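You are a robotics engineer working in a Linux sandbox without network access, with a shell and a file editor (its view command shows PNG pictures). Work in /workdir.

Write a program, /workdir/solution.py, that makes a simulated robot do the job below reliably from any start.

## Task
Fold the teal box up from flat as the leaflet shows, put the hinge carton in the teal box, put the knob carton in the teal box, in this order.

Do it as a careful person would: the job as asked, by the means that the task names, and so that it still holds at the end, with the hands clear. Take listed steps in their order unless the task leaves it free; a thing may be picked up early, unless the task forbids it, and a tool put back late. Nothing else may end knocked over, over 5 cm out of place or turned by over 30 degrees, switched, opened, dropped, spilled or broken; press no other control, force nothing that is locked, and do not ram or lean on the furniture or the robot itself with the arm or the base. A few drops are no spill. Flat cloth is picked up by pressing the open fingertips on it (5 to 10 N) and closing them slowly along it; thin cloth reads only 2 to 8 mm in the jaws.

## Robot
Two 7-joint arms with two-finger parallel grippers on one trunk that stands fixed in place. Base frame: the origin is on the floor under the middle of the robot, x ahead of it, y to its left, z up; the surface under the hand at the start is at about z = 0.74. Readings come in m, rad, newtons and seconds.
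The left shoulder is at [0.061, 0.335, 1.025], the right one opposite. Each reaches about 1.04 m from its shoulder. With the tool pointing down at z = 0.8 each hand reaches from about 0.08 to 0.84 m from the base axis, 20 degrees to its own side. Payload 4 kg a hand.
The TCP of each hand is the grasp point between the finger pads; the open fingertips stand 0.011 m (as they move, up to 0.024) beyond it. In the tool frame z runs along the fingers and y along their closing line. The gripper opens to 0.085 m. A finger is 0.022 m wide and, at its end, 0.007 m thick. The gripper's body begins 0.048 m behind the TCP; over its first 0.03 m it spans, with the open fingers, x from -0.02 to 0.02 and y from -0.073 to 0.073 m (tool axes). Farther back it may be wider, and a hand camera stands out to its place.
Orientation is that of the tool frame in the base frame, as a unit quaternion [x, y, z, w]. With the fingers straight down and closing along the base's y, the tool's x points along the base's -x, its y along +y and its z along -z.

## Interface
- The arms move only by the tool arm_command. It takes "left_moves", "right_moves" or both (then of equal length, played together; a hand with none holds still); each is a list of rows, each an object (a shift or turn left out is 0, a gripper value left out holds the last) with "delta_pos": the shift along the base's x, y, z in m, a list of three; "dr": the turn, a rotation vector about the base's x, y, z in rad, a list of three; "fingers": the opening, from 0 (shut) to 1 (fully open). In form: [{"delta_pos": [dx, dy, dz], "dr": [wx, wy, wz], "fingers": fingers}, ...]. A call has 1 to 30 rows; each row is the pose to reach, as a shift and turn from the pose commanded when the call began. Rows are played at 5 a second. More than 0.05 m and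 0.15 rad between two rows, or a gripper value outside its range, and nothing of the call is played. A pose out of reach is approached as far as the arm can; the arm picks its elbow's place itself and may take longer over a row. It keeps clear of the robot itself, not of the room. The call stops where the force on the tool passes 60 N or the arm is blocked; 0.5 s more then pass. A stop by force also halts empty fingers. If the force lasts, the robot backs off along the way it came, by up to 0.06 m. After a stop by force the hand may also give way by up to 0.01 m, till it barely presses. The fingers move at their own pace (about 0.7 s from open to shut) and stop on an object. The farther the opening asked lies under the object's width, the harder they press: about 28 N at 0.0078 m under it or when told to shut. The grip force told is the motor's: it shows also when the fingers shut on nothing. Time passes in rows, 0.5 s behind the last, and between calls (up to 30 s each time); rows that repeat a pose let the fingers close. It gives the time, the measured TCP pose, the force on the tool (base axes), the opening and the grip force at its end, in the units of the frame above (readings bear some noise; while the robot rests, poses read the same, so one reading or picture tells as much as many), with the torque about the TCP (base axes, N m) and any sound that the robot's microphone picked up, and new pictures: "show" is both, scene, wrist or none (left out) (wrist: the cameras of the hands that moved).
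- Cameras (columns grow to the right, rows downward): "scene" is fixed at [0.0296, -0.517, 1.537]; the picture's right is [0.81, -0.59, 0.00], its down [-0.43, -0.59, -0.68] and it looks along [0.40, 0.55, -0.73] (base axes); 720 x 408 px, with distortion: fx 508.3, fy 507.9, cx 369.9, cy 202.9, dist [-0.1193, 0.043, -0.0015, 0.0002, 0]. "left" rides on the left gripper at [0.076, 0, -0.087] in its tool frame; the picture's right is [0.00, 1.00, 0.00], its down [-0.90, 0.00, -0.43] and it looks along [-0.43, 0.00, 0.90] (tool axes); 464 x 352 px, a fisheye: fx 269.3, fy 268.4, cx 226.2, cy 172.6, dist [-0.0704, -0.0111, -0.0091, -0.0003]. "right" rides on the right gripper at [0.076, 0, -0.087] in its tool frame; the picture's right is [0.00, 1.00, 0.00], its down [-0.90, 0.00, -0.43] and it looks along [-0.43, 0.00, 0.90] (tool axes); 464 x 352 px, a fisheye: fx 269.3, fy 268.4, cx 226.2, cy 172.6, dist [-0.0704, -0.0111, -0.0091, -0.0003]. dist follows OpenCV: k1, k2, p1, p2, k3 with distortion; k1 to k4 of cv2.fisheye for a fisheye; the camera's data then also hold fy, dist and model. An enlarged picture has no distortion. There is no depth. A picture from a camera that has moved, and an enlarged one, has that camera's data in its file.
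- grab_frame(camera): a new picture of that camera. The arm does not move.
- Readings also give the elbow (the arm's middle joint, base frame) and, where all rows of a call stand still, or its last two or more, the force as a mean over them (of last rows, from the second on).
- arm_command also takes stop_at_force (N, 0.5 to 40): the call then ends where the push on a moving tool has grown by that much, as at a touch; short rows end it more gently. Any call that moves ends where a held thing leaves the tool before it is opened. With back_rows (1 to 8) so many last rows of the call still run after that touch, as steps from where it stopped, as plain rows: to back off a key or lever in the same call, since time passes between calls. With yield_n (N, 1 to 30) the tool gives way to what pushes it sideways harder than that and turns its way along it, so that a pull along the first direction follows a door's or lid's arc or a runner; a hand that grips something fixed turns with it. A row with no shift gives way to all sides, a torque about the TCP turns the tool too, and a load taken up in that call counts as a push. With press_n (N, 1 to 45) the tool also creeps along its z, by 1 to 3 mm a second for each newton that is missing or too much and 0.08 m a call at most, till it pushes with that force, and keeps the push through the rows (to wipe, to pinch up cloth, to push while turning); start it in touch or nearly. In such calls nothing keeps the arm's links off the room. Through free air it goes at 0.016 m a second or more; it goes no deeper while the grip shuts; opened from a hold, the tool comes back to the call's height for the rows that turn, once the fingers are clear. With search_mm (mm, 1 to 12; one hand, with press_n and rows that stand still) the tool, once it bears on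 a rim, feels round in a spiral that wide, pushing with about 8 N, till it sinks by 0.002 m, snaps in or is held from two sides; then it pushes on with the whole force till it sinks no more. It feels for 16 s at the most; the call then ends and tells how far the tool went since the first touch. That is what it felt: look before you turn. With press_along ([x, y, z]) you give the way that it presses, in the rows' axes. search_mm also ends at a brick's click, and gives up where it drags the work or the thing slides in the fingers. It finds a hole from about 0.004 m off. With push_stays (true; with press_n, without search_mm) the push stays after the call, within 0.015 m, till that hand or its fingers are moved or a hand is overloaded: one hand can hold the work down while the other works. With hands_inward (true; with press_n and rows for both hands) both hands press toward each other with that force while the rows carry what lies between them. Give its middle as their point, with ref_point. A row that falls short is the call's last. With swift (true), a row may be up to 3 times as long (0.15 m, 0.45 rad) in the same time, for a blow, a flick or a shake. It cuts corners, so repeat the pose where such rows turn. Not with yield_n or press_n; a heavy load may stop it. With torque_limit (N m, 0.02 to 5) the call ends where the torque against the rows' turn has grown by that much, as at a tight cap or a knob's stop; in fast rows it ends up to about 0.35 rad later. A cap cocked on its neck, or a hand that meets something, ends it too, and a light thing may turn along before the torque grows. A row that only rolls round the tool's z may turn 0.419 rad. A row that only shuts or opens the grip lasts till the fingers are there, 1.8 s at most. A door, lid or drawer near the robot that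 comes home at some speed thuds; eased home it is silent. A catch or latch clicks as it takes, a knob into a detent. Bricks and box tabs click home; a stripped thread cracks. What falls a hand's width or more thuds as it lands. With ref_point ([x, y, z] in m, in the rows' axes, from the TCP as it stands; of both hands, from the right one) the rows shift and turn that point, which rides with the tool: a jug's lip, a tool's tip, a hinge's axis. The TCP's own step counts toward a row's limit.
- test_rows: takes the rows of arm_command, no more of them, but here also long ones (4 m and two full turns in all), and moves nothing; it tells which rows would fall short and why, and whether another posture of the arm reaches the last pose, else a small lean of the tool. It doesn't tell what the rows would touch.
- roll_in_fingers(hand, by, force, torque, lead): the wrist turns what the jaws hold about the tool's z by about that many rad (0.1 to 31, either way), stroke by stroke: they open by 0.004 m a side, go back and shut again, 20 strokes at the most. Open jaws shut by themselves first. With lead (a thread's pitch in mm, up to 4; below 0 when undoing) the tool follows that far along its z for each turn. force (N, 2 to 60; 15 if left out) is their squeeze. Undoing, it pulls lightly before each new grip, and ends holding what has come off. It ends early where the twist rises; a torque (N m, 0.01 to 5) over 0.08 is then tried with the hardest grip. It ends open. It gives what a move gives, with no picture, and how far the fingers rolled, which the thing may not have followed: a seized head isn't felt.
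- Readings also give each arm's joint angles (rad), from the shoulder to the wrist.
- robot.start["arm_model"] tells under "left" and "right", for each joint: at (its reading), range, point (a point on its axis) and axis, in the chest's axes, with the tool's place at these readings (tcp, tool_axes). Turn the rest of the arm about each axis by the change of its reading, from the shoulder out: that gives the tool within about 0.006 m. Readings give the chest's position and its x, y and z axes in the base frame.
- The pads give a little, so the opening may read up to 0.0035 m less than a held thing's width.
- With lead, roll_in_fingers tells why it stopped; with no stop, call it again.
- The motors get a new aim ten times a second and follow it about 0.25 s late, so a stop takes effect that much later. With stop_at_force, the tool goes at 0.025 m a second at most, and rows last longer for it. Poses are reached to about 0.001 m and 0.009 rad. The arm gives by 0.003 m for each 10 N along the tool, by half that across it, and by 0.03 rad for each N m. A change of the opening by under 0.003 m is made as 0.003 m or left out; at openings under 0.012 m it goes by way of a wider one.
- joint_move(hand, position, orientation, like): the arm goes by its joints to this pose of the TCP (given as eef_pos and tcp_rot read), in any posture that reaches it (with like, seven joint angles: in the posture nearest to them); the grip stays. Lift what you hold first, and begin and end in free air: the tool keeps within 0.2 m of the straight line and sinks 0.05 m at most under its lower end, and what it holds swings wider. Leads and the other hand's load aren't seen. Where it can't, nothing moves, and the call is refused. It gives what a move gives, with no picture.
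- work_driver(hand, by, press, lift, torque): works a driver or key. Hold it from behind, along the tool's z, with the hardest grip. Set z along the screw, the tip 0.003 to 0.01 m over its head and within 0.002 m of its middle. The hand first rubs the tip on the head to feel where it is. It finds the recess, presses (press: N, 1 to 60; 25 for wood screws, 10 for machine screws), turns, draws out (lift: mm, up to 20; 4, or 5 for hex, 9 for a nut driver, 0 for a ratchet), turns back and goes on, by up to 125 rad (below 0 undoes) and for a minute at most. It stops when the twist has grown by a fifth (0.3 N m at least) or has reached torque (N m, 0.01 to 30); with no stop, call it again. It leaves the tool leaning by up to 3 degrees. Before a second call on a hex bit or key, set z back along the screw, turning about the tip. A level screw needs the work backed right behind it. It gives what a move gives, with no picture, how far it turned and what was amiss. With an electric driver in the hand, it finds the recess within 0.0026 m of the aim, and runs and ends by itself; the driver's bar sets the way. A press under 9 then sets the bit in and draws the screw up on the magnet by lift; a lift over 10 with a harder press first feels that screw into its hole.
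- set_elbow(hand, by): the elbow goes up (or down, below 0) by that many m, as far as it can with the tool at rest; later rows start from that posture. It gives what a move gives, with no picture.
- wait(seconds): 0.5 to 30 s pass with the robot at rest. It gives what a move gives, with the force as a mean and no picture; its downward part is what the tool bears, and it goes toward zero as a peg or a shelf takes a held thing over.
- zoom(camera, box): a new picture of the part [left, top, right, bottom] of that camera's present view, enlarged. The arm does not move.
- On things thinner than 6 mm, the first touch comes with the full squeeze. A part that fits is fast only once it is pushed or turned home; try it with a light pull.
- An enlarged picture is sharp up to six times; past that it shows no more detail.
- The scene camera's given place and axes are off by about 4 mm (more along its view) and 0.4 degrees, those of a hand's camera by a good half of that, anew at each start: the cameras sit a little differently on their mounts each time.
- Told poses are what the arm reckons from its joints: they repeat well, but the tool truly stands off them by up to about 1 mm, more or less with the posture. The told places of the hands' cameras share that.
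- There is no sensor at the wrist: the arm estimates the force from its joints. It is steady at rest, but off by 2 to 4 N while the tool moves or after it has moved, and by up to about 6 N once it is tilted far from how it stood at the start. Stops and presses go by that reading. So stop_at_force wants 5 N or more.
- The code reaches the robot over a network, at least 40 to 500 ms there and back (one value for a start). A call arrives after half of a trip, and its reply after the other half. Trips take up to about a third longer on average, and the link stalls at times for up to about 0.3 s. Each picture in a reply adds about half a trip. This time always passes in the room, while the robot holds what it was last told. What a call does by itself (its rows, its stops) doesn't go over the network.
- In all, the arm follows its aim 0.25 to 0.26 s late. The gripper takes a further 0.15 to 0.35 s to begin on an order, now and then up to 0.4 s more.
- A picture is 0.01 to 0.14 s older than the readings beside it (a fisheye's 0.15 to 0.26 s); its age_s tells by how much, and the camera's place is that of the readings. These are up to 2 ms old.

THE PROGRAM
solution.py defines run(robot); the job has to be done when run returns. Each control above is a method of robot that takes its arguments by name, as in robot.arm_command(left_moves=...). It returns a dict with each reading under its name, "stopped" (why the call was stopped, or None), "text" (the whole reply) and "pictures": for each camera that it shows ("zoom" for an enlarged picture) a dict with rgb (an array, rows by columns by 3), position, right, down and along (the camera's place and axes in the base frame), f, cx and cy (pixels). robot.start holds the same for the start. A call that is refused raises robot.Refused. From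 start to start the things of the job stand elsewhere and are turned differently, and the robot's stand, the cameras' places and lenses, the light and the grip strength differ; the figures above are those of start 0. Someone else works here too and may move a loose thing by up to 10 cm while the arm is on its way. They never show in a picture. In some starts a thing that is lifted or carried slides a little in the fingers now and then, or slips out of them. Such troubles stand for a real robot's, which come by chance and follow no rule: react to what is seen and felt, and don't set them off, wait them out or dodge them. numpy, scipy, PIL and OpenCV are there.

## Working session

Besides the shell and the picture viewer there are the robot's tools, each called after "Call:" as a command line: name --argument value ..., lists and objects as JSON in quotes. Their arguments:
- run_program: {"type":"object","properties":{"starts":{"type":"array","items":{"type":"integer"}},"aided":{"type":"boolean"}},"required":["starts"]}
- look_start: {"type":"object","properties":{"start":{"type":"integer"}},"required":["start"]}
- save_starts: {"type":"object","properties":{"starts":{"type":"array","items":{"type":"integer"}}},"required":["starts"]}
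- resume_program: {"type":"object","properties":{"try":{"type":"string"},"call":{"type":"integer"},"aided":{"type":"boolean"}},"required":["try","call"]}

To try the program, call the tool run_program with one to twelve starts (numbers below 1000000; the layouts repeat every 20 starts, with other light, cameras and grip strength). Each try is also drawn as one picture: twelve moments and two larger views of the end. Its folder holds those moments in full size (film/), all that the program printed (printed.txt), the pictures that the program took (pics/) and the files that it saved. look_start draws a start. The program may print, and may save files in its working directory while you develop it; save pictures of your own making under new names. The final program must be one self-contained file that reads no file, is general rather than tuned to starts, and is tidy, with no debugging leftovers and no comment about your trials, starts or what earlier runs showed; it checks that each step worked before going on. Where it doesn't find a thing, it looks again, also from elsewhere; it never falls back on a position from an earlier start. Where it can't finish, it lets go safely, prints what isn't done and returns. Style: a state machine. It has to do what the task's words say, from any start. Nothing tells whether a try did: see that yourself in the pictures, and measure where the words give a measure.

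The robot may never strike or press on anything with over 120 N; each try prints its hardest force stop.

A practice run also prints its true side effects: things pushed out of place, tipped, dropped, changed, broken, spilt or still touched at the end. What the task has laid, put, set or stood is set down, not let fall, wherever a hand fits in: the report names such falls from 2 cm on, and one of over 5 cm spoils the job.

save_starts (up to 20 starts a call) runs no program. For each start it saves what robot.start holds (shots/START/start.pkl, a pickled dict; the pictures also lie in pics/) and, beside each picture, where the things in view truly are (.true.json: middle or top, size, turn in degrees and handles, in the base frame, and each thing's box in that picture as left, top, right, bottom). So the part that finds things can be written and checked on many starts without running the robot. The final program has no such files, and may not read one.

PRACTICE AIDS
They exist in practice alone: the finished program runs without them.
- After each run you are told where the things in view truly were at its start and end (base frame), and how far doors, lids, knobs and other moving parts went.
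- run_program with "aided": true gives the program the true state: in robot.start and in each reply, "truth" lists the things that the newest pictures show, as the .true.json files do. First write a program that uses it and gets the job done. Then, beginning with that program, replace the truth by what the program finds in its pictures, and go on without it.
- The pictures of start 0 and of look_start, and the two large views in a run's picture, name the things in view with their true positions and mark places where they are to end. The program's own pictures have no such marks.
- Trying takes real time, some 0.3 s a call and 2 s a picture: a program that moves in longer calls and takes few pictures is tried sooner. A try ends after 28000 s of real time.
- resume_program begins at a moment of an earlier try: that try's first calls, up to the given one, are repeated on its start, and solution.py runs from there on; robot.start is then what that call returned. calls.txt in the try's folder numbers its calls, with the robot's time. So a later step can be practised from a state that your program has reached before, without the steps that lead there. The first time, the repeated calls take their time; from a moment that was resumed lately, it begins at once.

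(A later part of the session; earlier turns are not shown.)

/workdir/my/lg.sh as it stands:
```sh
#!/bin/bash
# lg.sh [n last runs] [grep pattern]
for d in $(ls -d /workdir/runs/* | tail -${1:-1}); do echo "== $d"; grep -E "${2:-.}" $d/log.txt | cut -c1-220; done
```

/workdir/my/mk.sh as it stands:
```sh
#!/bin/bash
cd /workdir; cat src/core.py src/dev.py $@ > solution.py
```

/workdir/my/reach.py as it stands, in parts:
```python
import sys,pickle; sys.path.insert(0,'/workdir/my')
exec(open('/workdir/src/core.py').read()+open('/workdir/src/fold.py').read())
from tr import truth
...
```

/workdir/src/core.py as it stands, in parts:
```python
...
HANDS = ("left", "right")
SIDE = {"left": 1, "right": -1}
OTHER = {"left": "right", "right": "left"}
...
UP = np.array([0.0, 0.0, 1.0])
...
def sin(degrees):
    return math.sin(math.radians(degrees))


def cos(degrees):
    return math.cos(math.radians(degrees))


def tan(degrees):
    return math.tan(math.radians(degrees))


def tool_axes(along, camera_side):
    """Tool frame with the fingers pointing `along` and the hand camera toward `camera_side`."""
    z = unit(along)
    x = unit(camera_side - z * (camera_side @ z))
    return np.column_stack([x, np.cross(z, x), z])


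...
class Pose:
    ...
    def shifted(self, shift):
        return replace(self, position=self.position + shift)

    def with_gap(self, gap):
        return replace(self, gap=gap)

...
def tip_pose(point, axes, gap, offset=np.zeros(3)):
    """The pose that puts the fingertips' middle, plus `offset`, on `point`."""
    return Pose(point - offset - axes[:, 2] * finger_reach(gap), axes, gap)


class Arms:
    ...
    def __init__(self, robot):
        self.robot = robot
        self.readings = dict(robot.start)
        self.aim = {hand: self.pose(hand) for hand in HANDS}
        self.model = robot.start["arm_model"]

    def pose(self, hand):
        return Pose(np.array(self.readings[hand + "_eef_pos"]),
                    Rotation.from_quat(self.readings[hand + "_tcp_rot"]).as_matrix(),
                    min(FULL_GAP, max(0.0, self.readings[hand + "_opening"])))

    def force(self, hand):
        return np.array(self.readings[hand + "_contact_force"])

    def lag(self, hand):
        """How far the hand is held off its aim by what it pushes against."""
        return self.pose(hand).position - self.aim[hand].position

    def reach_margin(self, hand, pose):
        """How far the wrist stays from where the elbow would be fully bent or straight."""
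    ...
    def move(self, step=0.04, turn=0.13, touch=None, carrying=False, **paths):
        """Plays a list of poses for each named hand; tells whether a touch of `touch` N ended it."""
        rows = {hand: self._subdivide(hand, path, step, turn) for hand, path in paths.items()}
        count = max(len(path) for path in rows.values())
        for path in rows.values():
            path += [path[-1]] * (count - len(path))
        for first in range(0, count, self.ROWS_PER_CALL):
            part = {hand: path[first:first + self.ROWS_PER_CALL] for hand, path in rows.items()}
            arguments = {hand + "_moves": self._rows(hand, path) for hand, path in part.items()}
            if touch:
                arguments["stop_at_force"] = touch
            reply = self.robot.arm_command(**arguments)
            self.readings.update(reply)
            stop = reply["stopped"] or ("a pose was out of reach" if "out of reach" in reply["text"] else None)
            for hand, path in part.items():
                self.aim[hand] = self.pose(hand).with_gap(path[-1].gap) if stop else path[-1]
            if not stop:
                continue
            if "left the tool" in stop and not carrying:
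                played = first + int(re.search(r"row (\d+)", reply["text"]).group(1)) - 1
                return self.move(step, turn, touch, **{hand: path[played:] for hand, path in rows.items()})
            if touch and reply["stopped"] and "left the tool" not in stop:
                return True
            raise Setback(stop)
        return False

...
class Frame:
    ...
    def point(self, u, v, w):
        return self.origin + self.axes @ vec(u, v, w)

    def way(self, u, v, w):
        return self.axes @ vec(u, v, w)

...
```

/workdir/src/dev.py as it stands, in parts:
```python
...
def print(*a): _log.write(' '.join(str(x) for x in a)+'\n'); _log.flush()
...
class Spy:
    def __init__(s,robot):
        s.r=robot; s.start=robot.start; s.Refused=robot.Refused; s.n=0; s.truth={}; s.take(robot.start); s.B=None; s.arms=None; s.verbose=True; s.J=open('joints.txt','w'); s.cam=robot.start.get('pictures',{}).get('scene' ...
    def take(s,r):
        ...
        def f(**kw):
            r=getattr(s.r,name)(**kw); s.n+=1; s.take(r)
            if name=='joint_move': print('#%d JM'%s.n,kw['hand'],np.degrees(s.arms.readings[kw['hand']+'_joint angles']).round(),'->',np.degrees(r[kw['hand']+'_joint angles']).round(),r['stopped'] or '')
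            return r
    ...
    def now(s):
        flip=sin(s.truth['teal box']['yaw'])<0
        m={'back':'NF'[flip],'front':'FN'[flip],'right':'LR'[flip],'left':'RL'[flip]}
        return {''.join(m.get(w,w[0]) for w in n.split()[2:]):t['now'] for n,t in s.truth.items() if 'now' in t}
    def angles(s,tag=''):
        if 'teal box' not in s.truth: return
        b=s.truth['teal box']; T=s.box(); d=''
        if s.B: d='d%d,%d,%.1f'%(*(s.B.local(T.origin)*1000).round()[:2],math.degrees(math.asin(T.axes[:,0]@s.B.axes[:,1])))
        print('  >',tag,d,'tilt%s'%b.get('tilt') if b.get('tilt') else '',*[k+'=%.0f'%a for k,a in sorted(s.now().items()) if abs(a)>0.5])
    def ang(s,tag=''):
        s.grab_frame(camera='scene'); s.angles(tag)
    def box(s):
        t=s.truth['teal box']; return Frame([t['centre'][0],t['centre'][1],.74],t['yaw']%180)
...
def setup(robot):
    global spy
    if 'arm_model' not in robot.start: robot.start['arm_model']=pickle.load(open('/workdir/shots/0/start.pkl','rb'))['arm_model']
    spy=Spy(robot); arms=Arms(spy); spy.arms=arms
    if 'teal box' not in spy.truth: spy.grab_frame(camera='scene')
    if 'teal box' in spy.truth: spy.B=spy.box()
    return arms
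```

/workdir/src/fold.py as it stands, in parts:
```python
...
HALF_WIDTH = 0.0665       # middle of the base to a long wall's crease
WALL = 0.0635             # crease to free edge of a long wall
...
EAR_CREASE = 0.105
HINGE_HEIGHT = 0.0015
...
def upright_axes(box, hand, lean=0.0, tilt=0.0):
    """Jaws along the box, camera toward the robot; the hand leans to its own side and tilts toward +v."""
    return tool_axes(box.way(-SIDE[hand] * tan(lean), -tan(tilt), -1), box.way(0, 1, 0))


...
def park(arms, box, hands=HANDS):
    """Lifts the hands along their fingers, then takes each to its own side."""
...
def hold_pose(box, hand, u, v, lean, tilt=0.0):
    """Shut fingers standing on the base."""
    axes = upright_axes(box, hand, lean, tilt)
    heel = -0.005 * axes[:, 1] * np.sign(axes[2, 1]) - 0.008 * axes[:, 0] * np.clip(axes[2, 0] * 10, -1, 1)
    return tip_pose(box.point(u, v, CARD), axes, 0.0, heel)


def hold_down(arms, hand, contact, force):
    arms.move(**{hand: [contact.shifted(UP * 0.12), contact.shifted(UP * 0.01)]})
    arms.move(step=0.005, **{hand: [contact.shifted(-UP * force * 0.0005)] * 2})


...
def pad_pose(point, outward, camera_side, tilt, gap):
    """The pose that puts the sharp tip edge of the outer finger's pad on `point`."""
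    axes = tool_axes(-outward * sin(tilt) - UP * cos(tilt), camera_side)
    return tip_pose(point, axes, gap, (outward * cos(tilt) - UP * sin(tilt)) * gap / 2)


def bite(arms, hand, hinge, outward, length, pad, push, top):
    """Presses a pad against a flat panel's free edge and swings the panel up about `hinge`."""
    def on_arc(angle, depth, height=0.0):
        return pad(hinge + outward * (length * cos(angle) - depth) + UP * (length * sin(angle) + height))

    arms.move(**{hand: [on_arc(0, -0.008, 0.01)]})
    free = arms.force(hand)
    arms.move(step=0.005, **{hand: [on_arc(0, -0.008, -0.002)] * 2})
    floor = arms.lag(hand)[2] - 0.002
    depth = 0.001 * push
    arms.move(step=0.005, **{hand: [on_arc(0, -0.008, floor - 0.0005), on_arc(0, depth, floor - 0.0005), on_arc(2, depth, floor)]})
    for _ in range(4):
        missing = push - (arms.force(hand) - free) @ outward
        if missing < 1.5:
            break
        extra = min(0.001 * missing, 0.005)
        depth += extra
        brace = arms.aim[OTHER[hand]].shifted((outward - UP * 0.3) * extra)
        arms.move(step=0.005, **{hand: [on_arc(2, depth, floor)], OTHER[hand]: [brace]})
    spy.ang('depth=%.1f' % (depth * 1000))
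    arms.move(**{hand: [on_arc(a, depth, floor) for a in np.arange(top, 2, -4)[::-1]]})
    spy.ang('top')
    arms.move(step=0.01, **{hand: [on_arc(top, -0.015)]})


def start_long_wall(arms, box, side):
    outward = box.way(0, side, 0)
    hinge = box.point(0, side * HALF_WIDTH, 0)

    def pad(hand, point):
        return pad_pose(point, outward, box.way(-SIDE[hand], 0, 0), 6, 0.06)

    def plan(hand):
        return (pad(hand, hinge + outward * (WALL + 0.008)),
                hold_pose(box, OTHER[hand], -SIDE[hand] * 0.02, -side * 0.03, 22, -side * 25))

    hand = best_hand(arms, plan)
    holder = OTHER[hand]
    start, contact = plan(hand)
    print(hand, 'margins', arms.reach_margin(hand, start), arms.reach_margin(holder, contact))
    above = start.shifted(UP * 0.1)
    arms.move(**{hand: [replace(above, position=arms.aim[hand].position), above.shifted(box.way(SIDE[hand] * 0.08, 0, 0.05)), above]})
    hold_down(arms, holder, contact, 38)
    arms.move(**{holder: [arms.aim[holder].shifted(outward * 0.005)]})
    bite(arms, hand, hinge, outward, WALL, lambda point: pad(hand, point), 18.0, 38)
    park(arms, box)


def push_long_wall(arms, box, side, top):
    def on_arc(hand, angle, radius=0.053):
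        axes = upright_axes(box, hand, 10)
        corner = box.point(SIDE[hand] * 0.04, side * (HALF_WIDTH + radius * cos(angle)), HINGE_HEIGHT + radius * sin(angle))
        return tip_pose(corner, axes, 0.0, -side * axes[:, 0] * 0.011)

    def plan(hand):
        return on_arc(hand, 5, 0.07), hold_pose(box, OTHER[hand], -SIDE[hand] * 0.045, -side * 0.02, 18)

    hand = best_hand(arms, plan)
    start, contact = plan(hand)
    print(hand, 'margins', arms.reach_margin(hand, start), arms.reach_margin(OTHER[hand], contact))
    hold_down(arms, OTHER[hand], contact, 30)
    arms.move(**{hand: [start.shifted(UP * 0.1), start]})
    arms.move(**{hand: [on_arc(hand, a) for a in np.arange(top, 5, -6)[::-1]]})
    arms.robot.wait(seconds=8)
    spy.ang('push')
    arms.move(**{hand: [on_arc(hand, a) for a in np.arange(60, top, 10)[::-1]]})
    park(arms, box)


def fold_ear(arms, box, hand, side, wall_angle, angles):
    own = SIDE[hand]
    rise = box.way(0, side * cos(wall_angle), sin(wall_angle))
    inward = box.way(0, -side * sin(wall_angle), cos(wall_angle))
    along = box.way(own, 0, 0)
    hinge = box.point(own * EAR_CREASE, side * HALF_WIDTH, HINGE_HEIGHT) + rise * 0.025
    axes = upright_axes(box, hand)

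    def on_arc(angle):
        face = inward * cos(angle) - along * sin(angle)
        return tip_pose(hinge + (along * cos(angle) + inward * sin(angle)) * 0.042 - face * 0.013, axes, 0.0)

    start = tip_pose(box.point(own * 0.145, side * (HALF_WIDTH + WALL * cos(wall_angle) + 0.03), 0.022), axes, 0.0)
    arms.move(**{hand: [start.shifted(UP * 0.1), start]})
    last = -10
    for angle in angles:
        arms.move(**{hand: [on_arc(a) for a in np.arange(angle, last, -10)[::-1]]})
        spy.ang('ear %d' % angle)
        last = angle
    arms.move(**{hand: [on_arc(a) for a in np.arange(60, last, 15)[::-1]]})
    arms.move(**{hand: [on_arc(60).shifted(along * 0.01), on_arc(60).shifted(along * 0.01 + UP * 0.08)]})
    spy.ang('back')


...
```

```bash
cd /workdir && for r in 022 023 024 025; do echo "--- $r"; sed -n '/^def run/,$p' runs/${r}_start13/solution.py; done; head -40 runs/025_start13/log.txt | cut -c1-140 | grep '>'
```

```text
--- 022
def run(robot):
    arms=setup(robot); box=spy.B
    hand='left'; own=1; outward=box.way(own,0,0)
    hold_down(arms, OTHER[hand], hold_pose(box,OTHER[hand],-SIDE[hand]*0.045,0,15), 30)
    pad=lambda p: pad_pose(p,outward,box.way(0,1,0),6,.06)
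    hinge=box.point(own*HALF_LENGTH,0,0); L=.132
    def on_arc(angle, depth, height=0.0):
        return pad(hinge + outward * (L * cos(angle) - depth) + UP * (L * sin(angle) + height))
    arms.move(**{hand:[on_arc(0,-.008,.1),on_arc(0,-.008,.01)]})
    arms.move(step=0.005, **{hand: [on_arc(0, -0.008, -0.002)] * 2})
    floor = arms.lag(hand)[2] - 0.002; depth=.012
    arms.move(step=0.005, **{hand: [on_arc(0, -0.008, floor - 0.0005), on_arc(0, depth, floor - 0.0005), on_arc(1, depth, floor)]})
    last=1
    for top in (10,30,50,70,85):
        arms.move(**{hand: [on_arc(a, depth, floor) for a in np.arange(top, last, -4)[::-1]]}); last=top
        spy.snap('a%d'%top,box.point(.12,0,.06),.16)
    arms.move(step=0.01, **{hand: [on_arc(top, -0.015)]})
    spy.snap('rel',box.point(.12,0,.06),.16)
--- 023
def run(robot):
    arms=setup(robot); box=spy.B
    hand='left'; own=1; outward=box.way(own,0,0)
    hold_down(arms, OTHER[hand], hold_pose(box,OTHER[hand],-SIDE[hand]*0.05,0,25), 30)
    pad=lambda p: pad_pose(p,outward,box.way(0,1,0),6,.06)
    arms.move(**{hand:[pad(box.point(.248,0,.1))]})
    bite(arms,hand,box.point(own*.175,0,0),outward,.065,pad,13,60)
    spy.snap('rel',cam='right'); print('MARK',spy.n)
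    axes=upright_axes(box,hand)
    def P(u,w,gap=0.0): return tip_pose(box.point(own*u,0,w),axes,gap,-outward*(gap/2+.007))
    arms.move(**{hand:[P(.255,.06),P(.255,.006),P(.22,.006)]},step=.02); spy.ang('in')
    last=5
    for top in (20,40,60,75,90):
        arms.move(**{hand:[P(.108+.105*cos(a),.105*sin(a)) for a in np.arange(top,last,-5)[::-1]]}); last=top
        spy.snap('a%d'%top,cam='right')
    for top in (110,130,150,170):
        arms.move(**{hand:[P(.108+.04*cos(a*2-90)*1,.066+.04*sin(a*2-90)) for a in np.arange(top,last,-5)[::-1] if a<=135] or [P(.068,.066)]}); last=top
        spy.snap('b%d'%top,cam='right')
        if top>135: break
--- 024
def run(robot):
    arms=setup(robot); box=spy.B
    hand='right'
    def on_arc(angle, radius=0.053):
        axes = upright_axes(box, hand, 10)
        corner = box.point(SIDE[hand] * 0.04, side * (HALF_WIDTH + radius * cos(angle)), HINGE_HEIGHT + radius * sin(angle))
        return tip_pose(corner, axes, 0.0, -side * axes[:, 0] * 0.011)
    for side in (-1,1):
        hold_down(arms, OTHER[hand], hold_pose(box, OTHER[hand], -SIDE[hand] * 0.045, -side * 0.02, 18), 30)
        arms.move(**{hand: [on_arc(45).shifted(UP * 0.1), on_arc(45)]})
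        for top,wait in (((140,10),(140,30),(145,0),(150,0)) if side<0 else ((140,0),(140,0),(140,0),(155,0),(165,0))):
            arms.move(**{hand: [on_arc(a) for a in np.arange(top, 45, -6)[::-1]]})
            if wait: spy.wait(seconds=wait)
            spy.ang('push %d %d'%(top,wait))
            arms.move(**{hand: [on_arc(a) for a in np.arange(45, top, 10)[::-1]]})
            spy.ang('back')
        park(arms,box)
    spy.wait(seconds=30); spy.ang('later')
--- 025
def run(robot):
    arms=setup(robot); box=spy.B; spy.verbose=False
    for side in (-1,1):
        push_long_wall(arms,box,side,148); spy.ang('parked'); box=spy.B=spy.box()
    print('MARK',spy.n)
    for hand in HANDS:
        hold_down(arms, OTHER[hand], hold_pose(box,OTHER[hand],-SIDE[hand]*0.05,0,18), 20)
        for side in (1,-1):
            fold_ear(arms,box,hand,side,spy.now()['Nw' if side>0 else 'Fw'],(158,))
        park(arms,box); spy.ang('ears'); box=spy.B=spy.box()
    print('MARK',spy.n); spy.verbose=True
    close_end(arms,box,'left')
  > push d-1,-1,-0.0  Fw=143 LFe=-19 Nw=18 RFe=-19
  > parked d1,-1,-0.0  Fw=85 LFe=-7 Nw=18 RFe=-7
  > push d-1,-3,1.0  Fw=85 LFe=-7 LNe=-18 Nw=143 RFe=-7 RNe=-18
  > parked d0,-2,1.0  Fw=85 LFe=-7 LNe=-6 Nw=84 RFe=-7 RNe=-6
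  > ear 158 d0,-1,-1.0  Fw=85 LFe=-7 LNe=157 Nw=78 RFe=-7 RNe=-6
  > back d0,-1,-1.0  Fw=85 LFe=-7 LNe=83 Nw=77 RFe=-7 RNe=-6
  > ear 158 d0,-1,0.0  Fw=80 LFe=154 LNe=83 Nw=77 RFe=-7 RNe=-6
  > back d0,-1,0.0  Fw=79 LFe=82 LNe=83 Nw=77 RFe=-7 RNe=-6
  > ears d-1,0,-1.0  Fw=79 LFe=82 LNe=83 Nw=77 RFe=-7 RNe=-6
  > ear 158 d0,0,1.0  Fw=79 LFe=82 LNe=83 Nw=76 RFe=-7 RNe=159
  > back d0,0,1.0  Fw=79 LFe=82 LNe=83 Nw=76 RFe=-7 RNe=85
  > ear 158 d0,0,-0.0  Fw=78 LFe=81 LNe=83 Nw=76 RFe=156 RNe=85
  > back d0,0,-0.0  Fw=78 LFe=81 LNe=83 Nw=76 RFe=83 RNe=85
  > ears d1,0,1.0  Fw=78 LFe=81 LNe=83 Nw=76 RFe=83 RNe=85
  > depth=13.0 d0,0,0.0  Fw=78 LFe=81 LNe=83 Liw=2 Lwt=2 Nw=76 RFe=83 RNe=85
  > top d0,0,0.0  Fw=78 LFe=81 LNe=83 Liw=59 Lwt=11 Nw=76 RFe=83 RNe=85
  > under d0,0,0.0  Fw=78 LFe=81 LNe=83 Liw=54 Low=1 Lwt=9 Nw=76 RFe=83 RNe=85
  > up d0,0,0.0  Fw=78 LFe=83 LNe=83 Liw=48 Low=68 Lwt=9 Nw=76 RFe=83 RNe=85
  >  d0,0,0.0  Fw=78 LFe=88 LNe=87 Liw=49 Low=83 Lwt=9 Nw=76 RFe=83 RNe=85
  >  d0,0,0.0  Fw=78 LFe=91 LNe=91 Liw=63 Low=90 Lwt=12 Nw=76 RFe=83 RNe=85
  >  d0,0,0.0  Fw=77 LFe=94 LNe=94 Liw=74 Low=91 Lwt=12 Nw=76 RFe=83 RNe=85
```

```bash
cd /workdir && python3 - <<'E'
s=open('/workdir/src/fold.py').read()
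a=s.index('def fold_ear')
s=s[:a]+'''def fold_ear(arms, box, hand, side, wall_angle):
    own = SIDE[hand]
    rise = box.way(0, side * cos(wall_angle), sin(wall_angle))
    inward = box.way(0, -side * sin(wall_angle), cos(wall_angle))
    along = box.way(own, 0, 0)
    hinge = box.point(own * EAR_CREASE, side * HALF_WIDTH, HINGE_HEIGHT) + rise * 0.025
    axes = upright_axes(box, hand)

    def on_arc(angle):
        face = inward * cos(angle) - along * sin(angle)
        return tip_pose(hinge + (along * cos(angle) + inward * sin(angle)) * 0.042 - face * 0.013, axes, 0.0)

    start = tip_pose(box.point(own * 0.145, side * (HALF_WIDTH + WALL * cos(wall_angle) + 0.03), 0.022), axes, 0.0)
    arms.move(**{hand: [start.shifted(UP * 0.1), start]})
    arms.move(**{hand: [on_arc(a) for a in np.arange(158, -10, -10)[::-1]]})
    arms.move(**{hand: [on_arc(a) for a in np.arange(60, 158, 15)[::-1]]})
    arms.move(**{hand: [on_arc(60).shifted(along * 0.01), on_arc(60).shifted(along * 0.01 + UP * 0.08)]})


MID_CREASE = 0.175
INNER_WALL = 0.065


class End:
    """The poses of the hand that works on its own end of the box."""

    def __init__(self, arms, box, hand):
        self.box, self.hand, self.own = box, hand, SIDE[hand]
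        self.outward = box.way(self.own, 0, 0)
        self.side = max((1, -1), key=lambda side: arms.reach_margin(hand, self._pose(side, 0.1, 0.014, 0.01, 0, 40)))

    def _pose(self, side, u, w, gap, lean, tilt):
        axes = upright_axes(self.box, self.hand, lean, -side * tilt)
        inner_pad = -axes[:, 1] * np.sign(axes[:, 1] @ self.outward) * gap / 2
        return tip_pose(self.box.point(self.own * u, side * 0.025, w), axes, gap, inner_pad)

    def finger(self, u, w, gap, lean=0.0, tilt=0.0):
        """The pose that puts the tip of the inner finger's pad at (u, w)."""
        return self._pose(self.side, u, w, gap, lean, tilt)

    def holder(self):
        return hold_pose(self.box, OTHER[self.hand], -self.own * 0.025, -self.side * 0.02, 0, -self.side * 15)


def start_end(arms, box, hand):
    end = End(arms, box, hand)

    def pad(point):
        return pad_pose(point, end.outward, box.way(0, 1, 0), 6, 0.06)

    hold_down(arms, OTHER[hand], end.holder(), 30)
    arms.move(**{hand: [pad(box.point(end.own * 0.248, 0, 0.1))]})
    bite(arms, hand, box.point(end.own * MID_CREASE, 0, 0), end.outward, INNER_WALL, pad, 13, 60)
    park(arms, box)


def square_walls(arms, box, hand):
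    """Presses on the top edges of the two ears at this hand's end, which stands the long walls upright."""
    own = SIDE[hand]
    axes = tool_axes(box.way(-own * tan(8), 0, -1), box.way(-own, 0, 0))
    above, near, pressed = (tip_pose(box.point(own * 0.107, 0, w), axes, 0.07) for w in (0.12, 0.08, 0.05))
    arms.move(**{hand: [replace(above, position=arms.aim[hand].position), above, near]})
    arms.move(step=0.005, **{hand: [pressed] * 2})


def press_home(arms, end):
    """With the doubled wall lightly pinched, the palm presses its top till the tabs click into their slots."""
    hand = end.hand
    free = arms.force(hand)[2]
    arms.clicks = 0
    arms.move(step=0.003, **{hand: [end.finger(0.1, 0.008, 0.009, tilt=40)] * 2})
    for gap in (0.009, 0.004, 0.009, 0.0, 0.009, 0.006, 0.009):
        arms.move(**{hand: [arms.aim[hand].with_gap(gap)] * 5})
        for _ in range(4):
            missing = 40 - (arms.force(hand)[2] - free)
            if missing < 2:
                break
            arms.move(step=0.003, **{hand: [arms.aim[hand].shifted(-UP * missing * 0.0004)] * 3})
        spy.ang('press gap %g' % gap)
        if arms.clicks:
            break
    arms.move(step=0.01, **{hand: [arms.aim[hand].shifted(arms.lag(hand))] * 2})
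    return arms.clicks > 0


def roll_end(arms, box, hand, walls_loose):
    end, helper = End(arms, box, hand), OTHER[hand]
    print('side', end.side)
    hold_down(arms, helper, end.holder(), 30)
    arms.move(**{hand: [end.finger(0.25, 0.1, 0.0)]})
    arms.move(step=0.02, **{hand: [end.finger(u, w, 0.0) for u, w in ((0.25, 0.012), (0.238, 0.014), (0.218, 0.03))]})
    arms.move(**{hand: [end.finger(0.115 + 0.102 * cos(a), 0.102 * sin(a), 0.0) for a in range(20, 95, 5)]})
    spy.ang('up')
    over = [end.finger(0.11, 0.102, gap, gap * 200) for gap in (0.015, 0.03, 0.045, 0.06, 0.075)]
    over += [end.finger(*place) for place in ((0.088, 0.097, 0.075, 15), (0.07, 0.08, 0.075, 15), (0.066, 0.072, 0.06, 15),
                                              (0.064, 0.066, 0.048, 15), (0.066, 0.055, 0.045, 10))]
    arms.move(step=0.01, **{hand: over})
    spy.ang('half')
    park(arms, box, (helper,))
    if walls_loose:
        square_walls(arms, box, helper)
    print('MARK', spy.n)
    arms.move(turn=0.08, **{hand: [end.finger(0.066, 0.06, 0.045, tilt=40)]})
    down = [end.finger(*place, tilt=40) for place in ((0.072, 0.048, 0.038), (0.08, 0.04, 0.03), (0.088, 0.036, 0.02),
                                                      (0.095, 0.034, 0.011), (0.1, 0.032, 0.007))]
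    arms.move(step=0.003, **{hand: down})
    arms.move(**{hand: [end.finger(0.1045, 0.032, 0.0, tilt=40)] * 15})
    spy.ang('pinched')
    arms.move(**{hand: [end.finger(0.1, 0.032, 0.009, tilt=40)] * 5})
    spy.ang('light')
    if press_home(arms, end):
        arms.move(**{hand: [arms.aim[hand].with_gap(0.04)] * 4})
        arms.move(step=0.02, **{hand: [arms.aim[hand].shifted(UP * 0.03)]})
        arms.move(**{hand: [end.finger(0.085, 0.1, 0.04)]})
    else:
        arms.move(step=0.01, **{hand: down[::-1] + over[:3:-1] + [over[4].shifted(UP * 0.05)]})
    park(arms, box)
'''
s=s.replace("    spy.ang('depth=%.1f' % (depth * 1000))\n","    print('depth=%.1f missing %.1f' % (depth * 1000, missing))\n").replace("    spy.ang('top')\n","").replace("    spy.ang('push')\n","")
s=s.replace("    print(hand, 'margins', arms.reach_margin(hand, start), arms.reach_margin(holder, contact))\n","").replace("    print(hand, 'margins', arms.reach_margin(hand, start), arms.reach_margin(OTHER[hand], contact))\n","")
open('/workdir/src/fold.py','w').write(s)
s=open('/workdir/src/core.py').read()
s=s.replace('''        self.model = robot.start["arm_model"]
''','''        self.model = robot.start["arm_model"]
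        self.clicks = 0
''').replace('''            self.readings.update(reply)
            stop =''','''            self.readings.update(reply)
            self.clicks += reply["text"].count("click")
            stop =''')
open('/workdir/src/core.py','w').write(s)
s=open('/workdir/src/dev.py').read()
s+='''
def tlook(arms,tag):
    D={}
    for c in ('scene','left','right'): D[c]=spy.grab_frame(camera=c)['pictures'][c]
    pickle.dump(dict(pics=D,truth=dict(spy.truth),now=spy.now(),tag=tag,poses={h:vars(arms.pose(h)) for h in HANDS}),open('look%03d_%s.pkl'%(spy.n,tag),'wb'))
    spy.angles('LOOK '+tag+' #%d'%spy.n); spy.B=spy.box(); return spy.B
'''
open('/workdir/src/dev.py','w').write(s)
E
cat > my/e.py <<'E'
def run(robot):
    arms=setup(robot); box=spy.B; spy.verbose=False
    park(arms,box); box=tlook(arms,'flat')
    for side in (-1,1):
        start_long_wall(arms,box,side); box=tlook(arms,'bit')
        push_long_wall(arms,box,side,148); box=tlook(arms,'wall')
    for hand in HANDS:
        hold_down(arms, OTHER[hand], hold_pose(box,OTHER[hand],-SIDE[hand]*0.05,0,18), 20)
        for side in (1,-1):
            fold_ear(arms,box,hand,side,spy.now()['Nw' if side>0 else 'Fw'])
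        park(arms,box); box=tlook(arms,'ears')
    for hand in HANDS:
        start_end(arms,box,hand); box=tlook(arms,'endbit')
        roll_end(arms,box,hand,hand=='left'); box=tlook(arms,'end')
E
my/mk.sh src/fold.py my/e.py
```

```text
(no output)
```

Call:
run_program --starts '[13]' --aided true

```text
start 13: the program ran to its end; ended at 419 s after 202 calls; force stops 0; side effects: none; picture: runs/035_start13/film.png
truly, at the start (base frame, m): teal box middle [0.391, 0.001, 0.741], turned 77.0 degrees; hinge carton middle [0.53, 0.279, 0.754], turned 161.0 degrees; teal box inside top [0.387, 0.002, 0.743], turned 77.0 degrees; knob carton middle [0.512, -0.33, 0.754], turned -22.0 degrees; teal box right inner wall middle [0.438, 0.205, 0.741], turned to 0.0 degrees (shut 90.0, open 0.0); teal box right wall top middle [0.43, 0.172, 0.741], turned to 0.0 degrees (shut 90.0, open 0.0); teal box left front ear middle [0.456, -0.152, 0.741], turned to 0.0 degrees (shut 90.0, open 0.0); teal box left wall top middle [0.352, -0.169, 0.741], turned to 0.0 degrees (shut 90.0, open 0.0); teal box left outer wall middle [0.36, -0.135, 0.741], turned to 0.0 degrees (shut 90.0, open 0.0); teal box left inner wall middle [0.345, -0.203, 0.741], turned to 0.0 degrees (shut 90.0, open 0.0); teal box right outer wall middle [0.423, 0.138, 0.741], turned to 0.0 degrees (shut 90.0, open 0.0); teal box right front ear middle [0.516, 0.111, 0.741], turned to 0.0 degrees (shut 90.0, open 0.0); teal box right back ear middle [0.327, 0.154, 0.741], turned to 0.0 degrees (shut 90.0, open 0.0); teal box front wall middle [0.487, -0.021, 0.741], turned to 0.0 degrees (shut 90.0, open 0.0); teal box left back ear middle [0.267, -0.108, 0.741], turned to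 0.0 degrees (shut 90.0, open 0.0); leaflet middle [0.723, -0.162, 0.873], turned -87.0 degrees
truly, at the end (base frame, m): teal box middle [0.403, 0.006, 0.741], turned 77.0 degrees; hinge carton middle [0.53, 0.279, 0.754], turned 161.0 degrees; teal box inside top [0.399, 0.007, 0.743], turned 77.0 degrees; knob carton middle [0.512, -0.33, 0.754], turned -22.0 degrees; teal box right inner wall middle [0.43, 0.126, 0.805], turned to 72.9 degrees (shut 90.0, open 0.0); teal box left wall top middle [0.38, -0.096, 0.804], turned to 90.8 degrees (shut 90.0, open 0.0); teal box right wall top middle [0.436, 0.155, 0.791], turned to 40.6 degrees (shut 90.0, open 0.0); teal box left outer wall middle [0.38, -0.1, 0.773], turned to 89.5 degrees (shut 90.0, open 0.0); teal box left inner wall middle [0.381, -0.093, 0.773], turned to 88.6 degrees (shut 90.0, open 0.0); teal box right back ear middle [0.389, 0.12, 0.773], turned to 84.4 degrees (shut 90.0, open 0.0); teal box right outer wall middle [0.431, 0.133, 0.765], turned to 46.6 degrees (shut 90.0, open 0.0); teal box left front ear middle [0.418, -0.104, 0.773], turned to 89.6 degrees (shut 90.0, open 0.0); teal box left back ear middle [0.343, -0.088, 0.773], turned to 89.6 degrees (shut 90.0, open 0.0); teal box right front ear middle [0.464, 0.103, 0.773], turned to 84.3 degrees (shut 90.0, open 0.0); teal box back wall middle [0.337, 0.021, 0.773], turned to 87.3 degrees (shut 90.0, open 0.0); teal box front wall middle [0.47, -0.008, 0.773], turned to 87.3 degrees (shut 90.0, open 0.0)
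truly, parts that move: teal box right inner wall turns from 90 (shut) to 0 (open) degrees: 0 at the start, 0 to 132.2 on the way, 72.9 at the end; teal box right wall top turns from 90 (shut) to 0 (open) degrees: 0 at the start, -0.5 to 70.9 on the way, 40.6 at the end; teal box left front ear turns from 90 (shut) to 0 (open) degrees: 0 at the start, -18.3 to 157.3 on the way, 89.6 at the end; teal box left wall top turns from 90 (shut) to 0 (open) degrees: 0 at the start, 0 to 92 on the way, 90.8 at the end; teal box left outer wall turns from 90 (shut) to 0 (open) degrees: 0 at the start, 0 to 90.4 on the way, 89.5 at the end; teal box left inner wall turns from 90 (shut) to 0 (open) degrees: 0 at the start, 0 to 126.7 on the way, 88.6 at the end; teal box right outer wall turns from 90 (shut) to 0 (open) degrees: 0 at the start, 0 to 90.5 on the way, 46.6 at the end; teal box right front ear turns from 90 (shut) to 0 (open) degrees: 0 at the start, -18.3 to 154.7 on the way, 84.3 at the end
```

```bash
cd /workdir && my/lg.sh
```

```text
== /workdir/runs/035_start13
  > LOOK flat #6 d0,0,-0.0 
depth=18.0 missing -3.3
#19 JM right [ 58.   8.  33. 111.  -5.  62. 144.] -> [  4.  10. -30. 109.   6.  62. 131.] 
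  > LOOK bit #22 d-4,1,-0.0  Fw=20
  > LOOK wall #34 d2,0,-0.0  Fw=84 LFe=-6 RFe=-6
depth=18.0 missing 0.8
  > LOOK bit #49 d4,-4,-0.0  Fw=82 LFe=-6 Nw=16 RFe=-6
#53 l:40,-22,2.6 e0,-2,13 F2,2,29 r:-39,33,34.7 e1,1,5 F-1,5,12 c11
  > LOOK wall #61 d1,-3,1.0  Fw=82 LFe=-6 LNe=-7 Nw=84 RFe=-6 RNe=-7
  > LOOK ears #77 d-1,0,-0.0  Fw=77 LFe=80 LNe=81 Nw=78 RFe=-6 RNe=-7
  > LOOK ears #93 d1,-1,-0.0  Fw=77 LFe=80 LNe=80 Nw=76 RFe=81 RNe=83
depth=13.0 missing 0.3
  > LOOK endbit #107 d0,-1,-0.0  Fw=77 LFe=80 LNe=80 Liw=27 Nw=76 RFe=81 RNe=83
side 1
  > up d0,0,-0.0  Fw=77 LFe=83 LNe=83 Liw=50 Low=68 Lwt=9 Nw=76 RFe=81 RNe=83
  > half d0,0,-0.0  Fw=77 LFe=91 LNe=91 Liw=98 Low=90 Lwt=12 Nw=76 RFe=81 RNe=83
MARK 120
  > pinched d-1,0,-0.0  Fw=91 LFe=90 LNe=90 Liw=122 Low=90 Lwt=58 Nw=91 RFe=80 RNe=83
  > light d1,0,1.0  Fw=91 LFe=90 LNe=90 Liw=122 Low=90 Lwt=54 Nw=91 RFe=79 RNe=81
  > press gap 0.009 d1,0,1.0  Fw=91 LFe=90 LNe=90 Liw=108 Low=90 Lwt=70 Nw=91 RFe=78 RNe=81
  > press gap 0.004 d1,0,1.0  Fw=91 LFe=90 LNe=90 Liw=110 Low=90 Lwt=70 Nw=91 RFe=78 RNe=80
  > press gap 0.009 d1,0,1.0  Fw=91 LFe=90 LNe=90 Liw=108 Low=90 Lwt=71 Nw=91 RFe=78 RNe=80
  > press gap 0 d1,0,1.0  Fw=91 LFe=90 LNe=90 Liw=110 Low=90 Lwt=71 Nw=91 RFe=78 RNe=80
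  > press gap 0.009 d1,0,1.0  Fw=91 LFe=90 LNe=90 Liw=108 Low=90 Lwt=71 Nw=91 RFe=78 RNe=80
  > press gap 0.006 d0,0,1.0  Fw=91 LFe=90 LNe=90 Liw=109 Low=90 Lwt=71 Nw=91 RFe=78 RNe=80
  > press gap 0.009 d0,0,-0.0  Fw=91 LFe=90 LNe=90 Liw=108 Low=90 Lwt=71 Nw=91 RFe=78 RNe=80
  > LOOK end #153 d2,1,1.0  Fw=85 LFe=83 LNe=83 Liw=74 Low=51 Lwt=41 Nw=85 RFe=76 RNe=78 Row=1
depth=13.0 missing 0.4
  > LOOK endbit #167 d1,-1,0.0  Fw=85 LFe=83 LNe=83 Liw=74 Low=50 Lwt=41 Nw=85 RFe=76 RNe=78 Riw=26
side 1
  > up d2,-2,-1.0  Fw=80 LFe=80 LNe=81 Liw=73 Low=50 Lwt=41 Nw=81 RFe=84 RNe=84 Riw=50 Row=65 Rwt=10
  > half d2,-2,-1.0  Fw=80 LFe=80 LNe=81 Liw=73 Low=50 Lwt=41 Nw=81 RFe=90 RNe=90 Riw=100 Row=90 Rwt=12
MARK 178
#180 r:-92,24,44.3 e11,0,12 F1,-1,0 o29.9  stopped in row 7 (right hand): the held thing left the tool; the commanded pose is now the measured one
  > pinched d0,1,0.0  Fw=83 LFe=81 LNe=81 Liw=73 Low=49 Lwt=41 Nw=83 RFe=90 RNe=90 Riw=121 Row=90 Rwt=58
  > light d-1,0,0.0  Fw=83 LFe=81 LNe=81 Liw=73 Low=49 Lwt=41 Nw=83 RFe=90 RNe=90 Riw=121 Row=90 Rwt=56
#188 r:-104,23,17.8 e0,-1,17 F-1,0,2 o9.6  stopped in row 4 (right hand): the held thing left the tool; the commanded pose is now the measured one
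#189 r:-103,23,16.0 e1,-1,15 F-4,3,36 o10.4  heard: click, click
  > press gap 0.009 d1,-2,-1.0  Fw=87 LFe=84 LNe=84 Liw=73 Low=47 Lwt=41 Nw=87 RFe=90 RNe=90 Riw=89 Row=90 Rwt=92
  > LOOK end #202 d2,-4,-2.0  Fw=87 LFe=84 LNe=84 Liw=73 Low=47 Lwt=41 Nw=87 RFe=90 RNe=90 Riw=89 Row=90 Rwt=91
```

```bash
cd /workdir && python3 - <<'E'
s=open('/workdir/src/fold.py').read()
s=s.replace("""    spy.ang('pinched')
""","""    spy.ang('pinched')
    if walls_loose:
        park(arms, box, (helper,))
""")
open('/workdir/src/fold.py','w').write(s)
s=open('/workdir/src/dev.py').read()
s=s.replace("*[k+'=%.0f'%a for k,a in sorted(s.now().items()) if abs(a)>0.5])","*[k+('=%.1f' if s.fine else '=%.0f')%a for k,a in sorted(s.now().items()) if abs(a)>0.5])").replace("s.verbose=True;","s.verbose=True; s.fine=False;")
open('/workdir/src/dev.py','w').write(s)
E
cat > my/e.py <<'E'
def run(robot):
    arms=setup(robot); box=spy.B; spy.verbose=False; spy.fine=True
    hand='left'
    roll_end(arms,box,hand,hand=='left'); box=tlook(arms,'end')
E
my/mk.sh src/fold.py my/e.py
```

```text
(no output)
```

Call:
resume_program --try "035_start13" --call 107 --aided true

```text
start 13: the program ran to its end; ended at 309 s after 38 calls; force stops 0; side effects: none; picture: runs/036_start13/film.png
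truly, at the start (base frame, m): teal box middle [0.391, 0.001, 0.741], turned 77.0 degrees; hinge carton middle [0.53, 0.279, 0.754], turned 161.0 degrees; teal box inside top [0.387, 0.002, 0.743], turned 77.0 degrees; knob carton middle [0.512, -0.33, 0.754], turned -22.0 degrees; teal box right inner wall middle [0.438, 0.205, 0.741], turned to 0.0 degrees (shut 90.0, open 0.0); teal box right wall top middle [0.43, 0.172, 0.741], turned to 0.0 degrees (shut 90.0, open 0.0); teal box left front ear middle [0.456, -0.152, 0.741], turned to 0.0 degrees (shut 90.0, open 0.0); teal box left wall top middle [0.352, -0.169, 0.741], turned to 0.0 degrees (shut 90.0, open 0.0); teal box left outer wall middle [0.36, -0.135, 0.741], turned to 0.0 degrees (shut 90.0, open 0.0); teal box left inner wall middle [0.345, -0.203, 0.741], turned to 0.0 degrees (shut 90.0, open 0.0); teal box right outer wall middle [0.423, 0.138, 0.741], turned to 0.0 degrees (shut 90.0, open 0.0); teal box right front ear middle [0.516, 0.111, 0.741], turned to 0.0 degrees (shut 90.0, open 0.0); teal box right back ear middle [0.327, 0.154, 0.741], turned to 0.0 degrees (shut 90.0, open 0.0); teal box front wall middle [0.487, -0.021, 0.741], turned to 0.0 degrees (shut 90.0, open 0.0); teal box left back ear middle [0.267, -0.108, 0.741], turned to 0.0 degrees (shut 90.0, open 0.0); leaflet middle [0.723, -0.162, 0.873], turned -87.0 degrees
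truly, at the end (base frame, m): teal box middle [0.403, 0.0, 0.741], turned 79.0 degrees; hinge carton middle [0.53, 0.279, 0.754], turned 161.0 degrees; teal box inside top [0.399, 0.001, 0.743], turned 79.0 degrees; knob carton middle [0.512, -0.33, 0.754], turned -22.0 degrees; teal box right wall top middle [0.423, 0.104, 0.805], turned to 90.4 degrees (shut 90.0, open 0.0); teal box right outer wall middle [0.423, 0.107, 0.773], turned to 89.6 degrees (shut 90.0, open 0.0); teal box right inner wall middle [0.422, 0.1, 0.773], turned to 89.0 degrees (shut 90.0, open 0.0); teal box left back ear middle [0.346, -0.1, 0.771], turned to 81.2 degrees (shut 90.0, open 0.0); teal box left front ear middle [0.418, -0.115, 0.771], turned to 79.7 degrees (shut 90.0, open 0.0); teal box left wall top middle [0.37, -0.171, 0.742], turned to -0.0 degrees (shut 90.0, open 0.0); teal box left outer wall middle [0.376, -0.137, 0.742], turned to 0.1 degrees (shut 90.0, open 0.0); teal box left inner wall middle [0.363, -0.205, 0.742], turned to -0.0 degrees (shut 90.0, open 0.0); teal box back wall middle [0.338, 0.013, 0.773], turned to 90.5 degrees (shut 90.0, open 0.0); teal box front wall middle [0.468, -0.012, 0.773], turned to 90.6 degrees (shut 90.0, open 0.0); leaflet middle [0.723, -0.162, 0.873], turned -87.0 degrees
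truly, parts that move: teal box right inner wall turns from 90 (shut) to 0 (open) degrees: 0 at the start, 0 to 131.9 on the way, 89 at the end; teal box right wall top turns from 90 (shut) to 0 (open) degrees: 0 at the start, -0.5 to 91.6 on the way, 90.4 at the end; teal box left front ear turns from 90 (shut) to 0 (open) degrees: 0 at the start, -18.3 to 157.3 on the way, 79.7 at the end; teal box left wall top turns from 90 (shut) to 0 (open) degrees: 0 at the start, 0 to 0 on the way, -0 at the end; teal box left outer wall turns from 90 (shut) to 0 (open) degrees: 0 at the start, 0 to 0.2 on the way, 0.1 at the end; teal box left inner wall turns from 90 (shut) to 0 (open) degrees: 0 at the start, 0 to 0 on the way, -0 at the end; teal box right outer wall turns from 90 (shut) to 0 (open) degrees: 0 at the start, 0 to 90.5 on the way, 89.6 at the end; teal box right front ear turns from 90 (shut) to 0 (open) degrees: 0 at the start, -18.3 to 154.7 on the way, 89.6 at the end
```

```bash
cd /workdir && my/lg.sh
```

```text
== /workdir/runs/036_start13
side 1
  > up d0,0,-0.0  Fw=77.1 LFe=82.9 LNe=82.6 Liw=49.5 Low=67.1 Lwt=9.3 Nw=76.3 RFe=81.2 RNe=83.1
  > half d0,0,-0.0  Fw=77.0 LFe=91.1 LNe=91.2 Liw=98.3 Low=90.5 Lwt=12.3 Nw=76.3 RFe=81.2 RNe=83.1
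MARK 13
  > pinched d-1,0,-0.0  Fw=91.4 LFe=89.9 LNe=89.9 Liw=121.4 Low=90.4 Lwt=58.1 Nw=91.4 RFe=80.8 RNe=82.5
  > light d1,0,-0.0  Fw=91.2 LFe=90.0 LNe=90.0 Liw=121.8 Low=90.4 Lwt=55.4 Nw=91.2 RFe=79.7 RNe=81.2
#24 l:104,22,17.0 e0,-2,9 F1,0,19 o10.4  heard: click, click
#25 l:104,21,15.8 e0,-3,17 F-2,-1,3 o9.6  stopped in row 3 (left hand): the held thing left the tool; the commanded pose is now the measured one
  > press gap 0.009 d-1,-2,1.0  Fw=90.6 LFe=89.7 LNe=89.7 Liw=89.0 Low=90.0 Lwt=91.4 Nw=90.5 RFe=79.7 RNe=81.2
  > LOOK end #38 d-1,-4,1.0  Fw=90.6 LFe=89.6 LNe=89.6 Liw=89.0 Low=89.6 Lwt=90.4 Nw=90.5 RFe=79.7 RNe=81.2
```

```bash
cd /workdir
cat > my/e.py <<'E'
def run(robot):
    arms=setup(robot); box=spy.B; spy.verbose=False
    try: go(arms,box)
    except Exception as e:
        import traceback; print('EXC',repr(e),[ (f.name,f.lineno) for f in traceback.extract_tb(e.__traceback__)][1:])
def go(arms,box):
    park(arms,box); box=tlook(arms,'flat')
    for side in (-1,1):
        start_long_wall(arms,box,side); box=tlook(arms,'bit')
        push_long_wall(arms,box,side,148); box=tlook(arms,'wall')
    for hand in HANDS:
        hold_down(arms, OTHER[hand], hold_pose(box,OTHER[hand],-SIDE[hand]*0.05,0,18), 20)
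        for side in (1,-1):
            fold_ear(arms,box,hand,side,spy.now()['Nw' if side>0 else 'Fw'])
        park(arms,box); box=tlook(arms,'ears')
    for hand in HANDS:
        start_end(arms,box,hand); box=tlook(arms,'endbit')
        roll_end(arms,box,hand,hand=='left'); box=tlook(arms,'end')
E
my/mk.sh src/fold.py my/e.py
```

```text
(no output)
```

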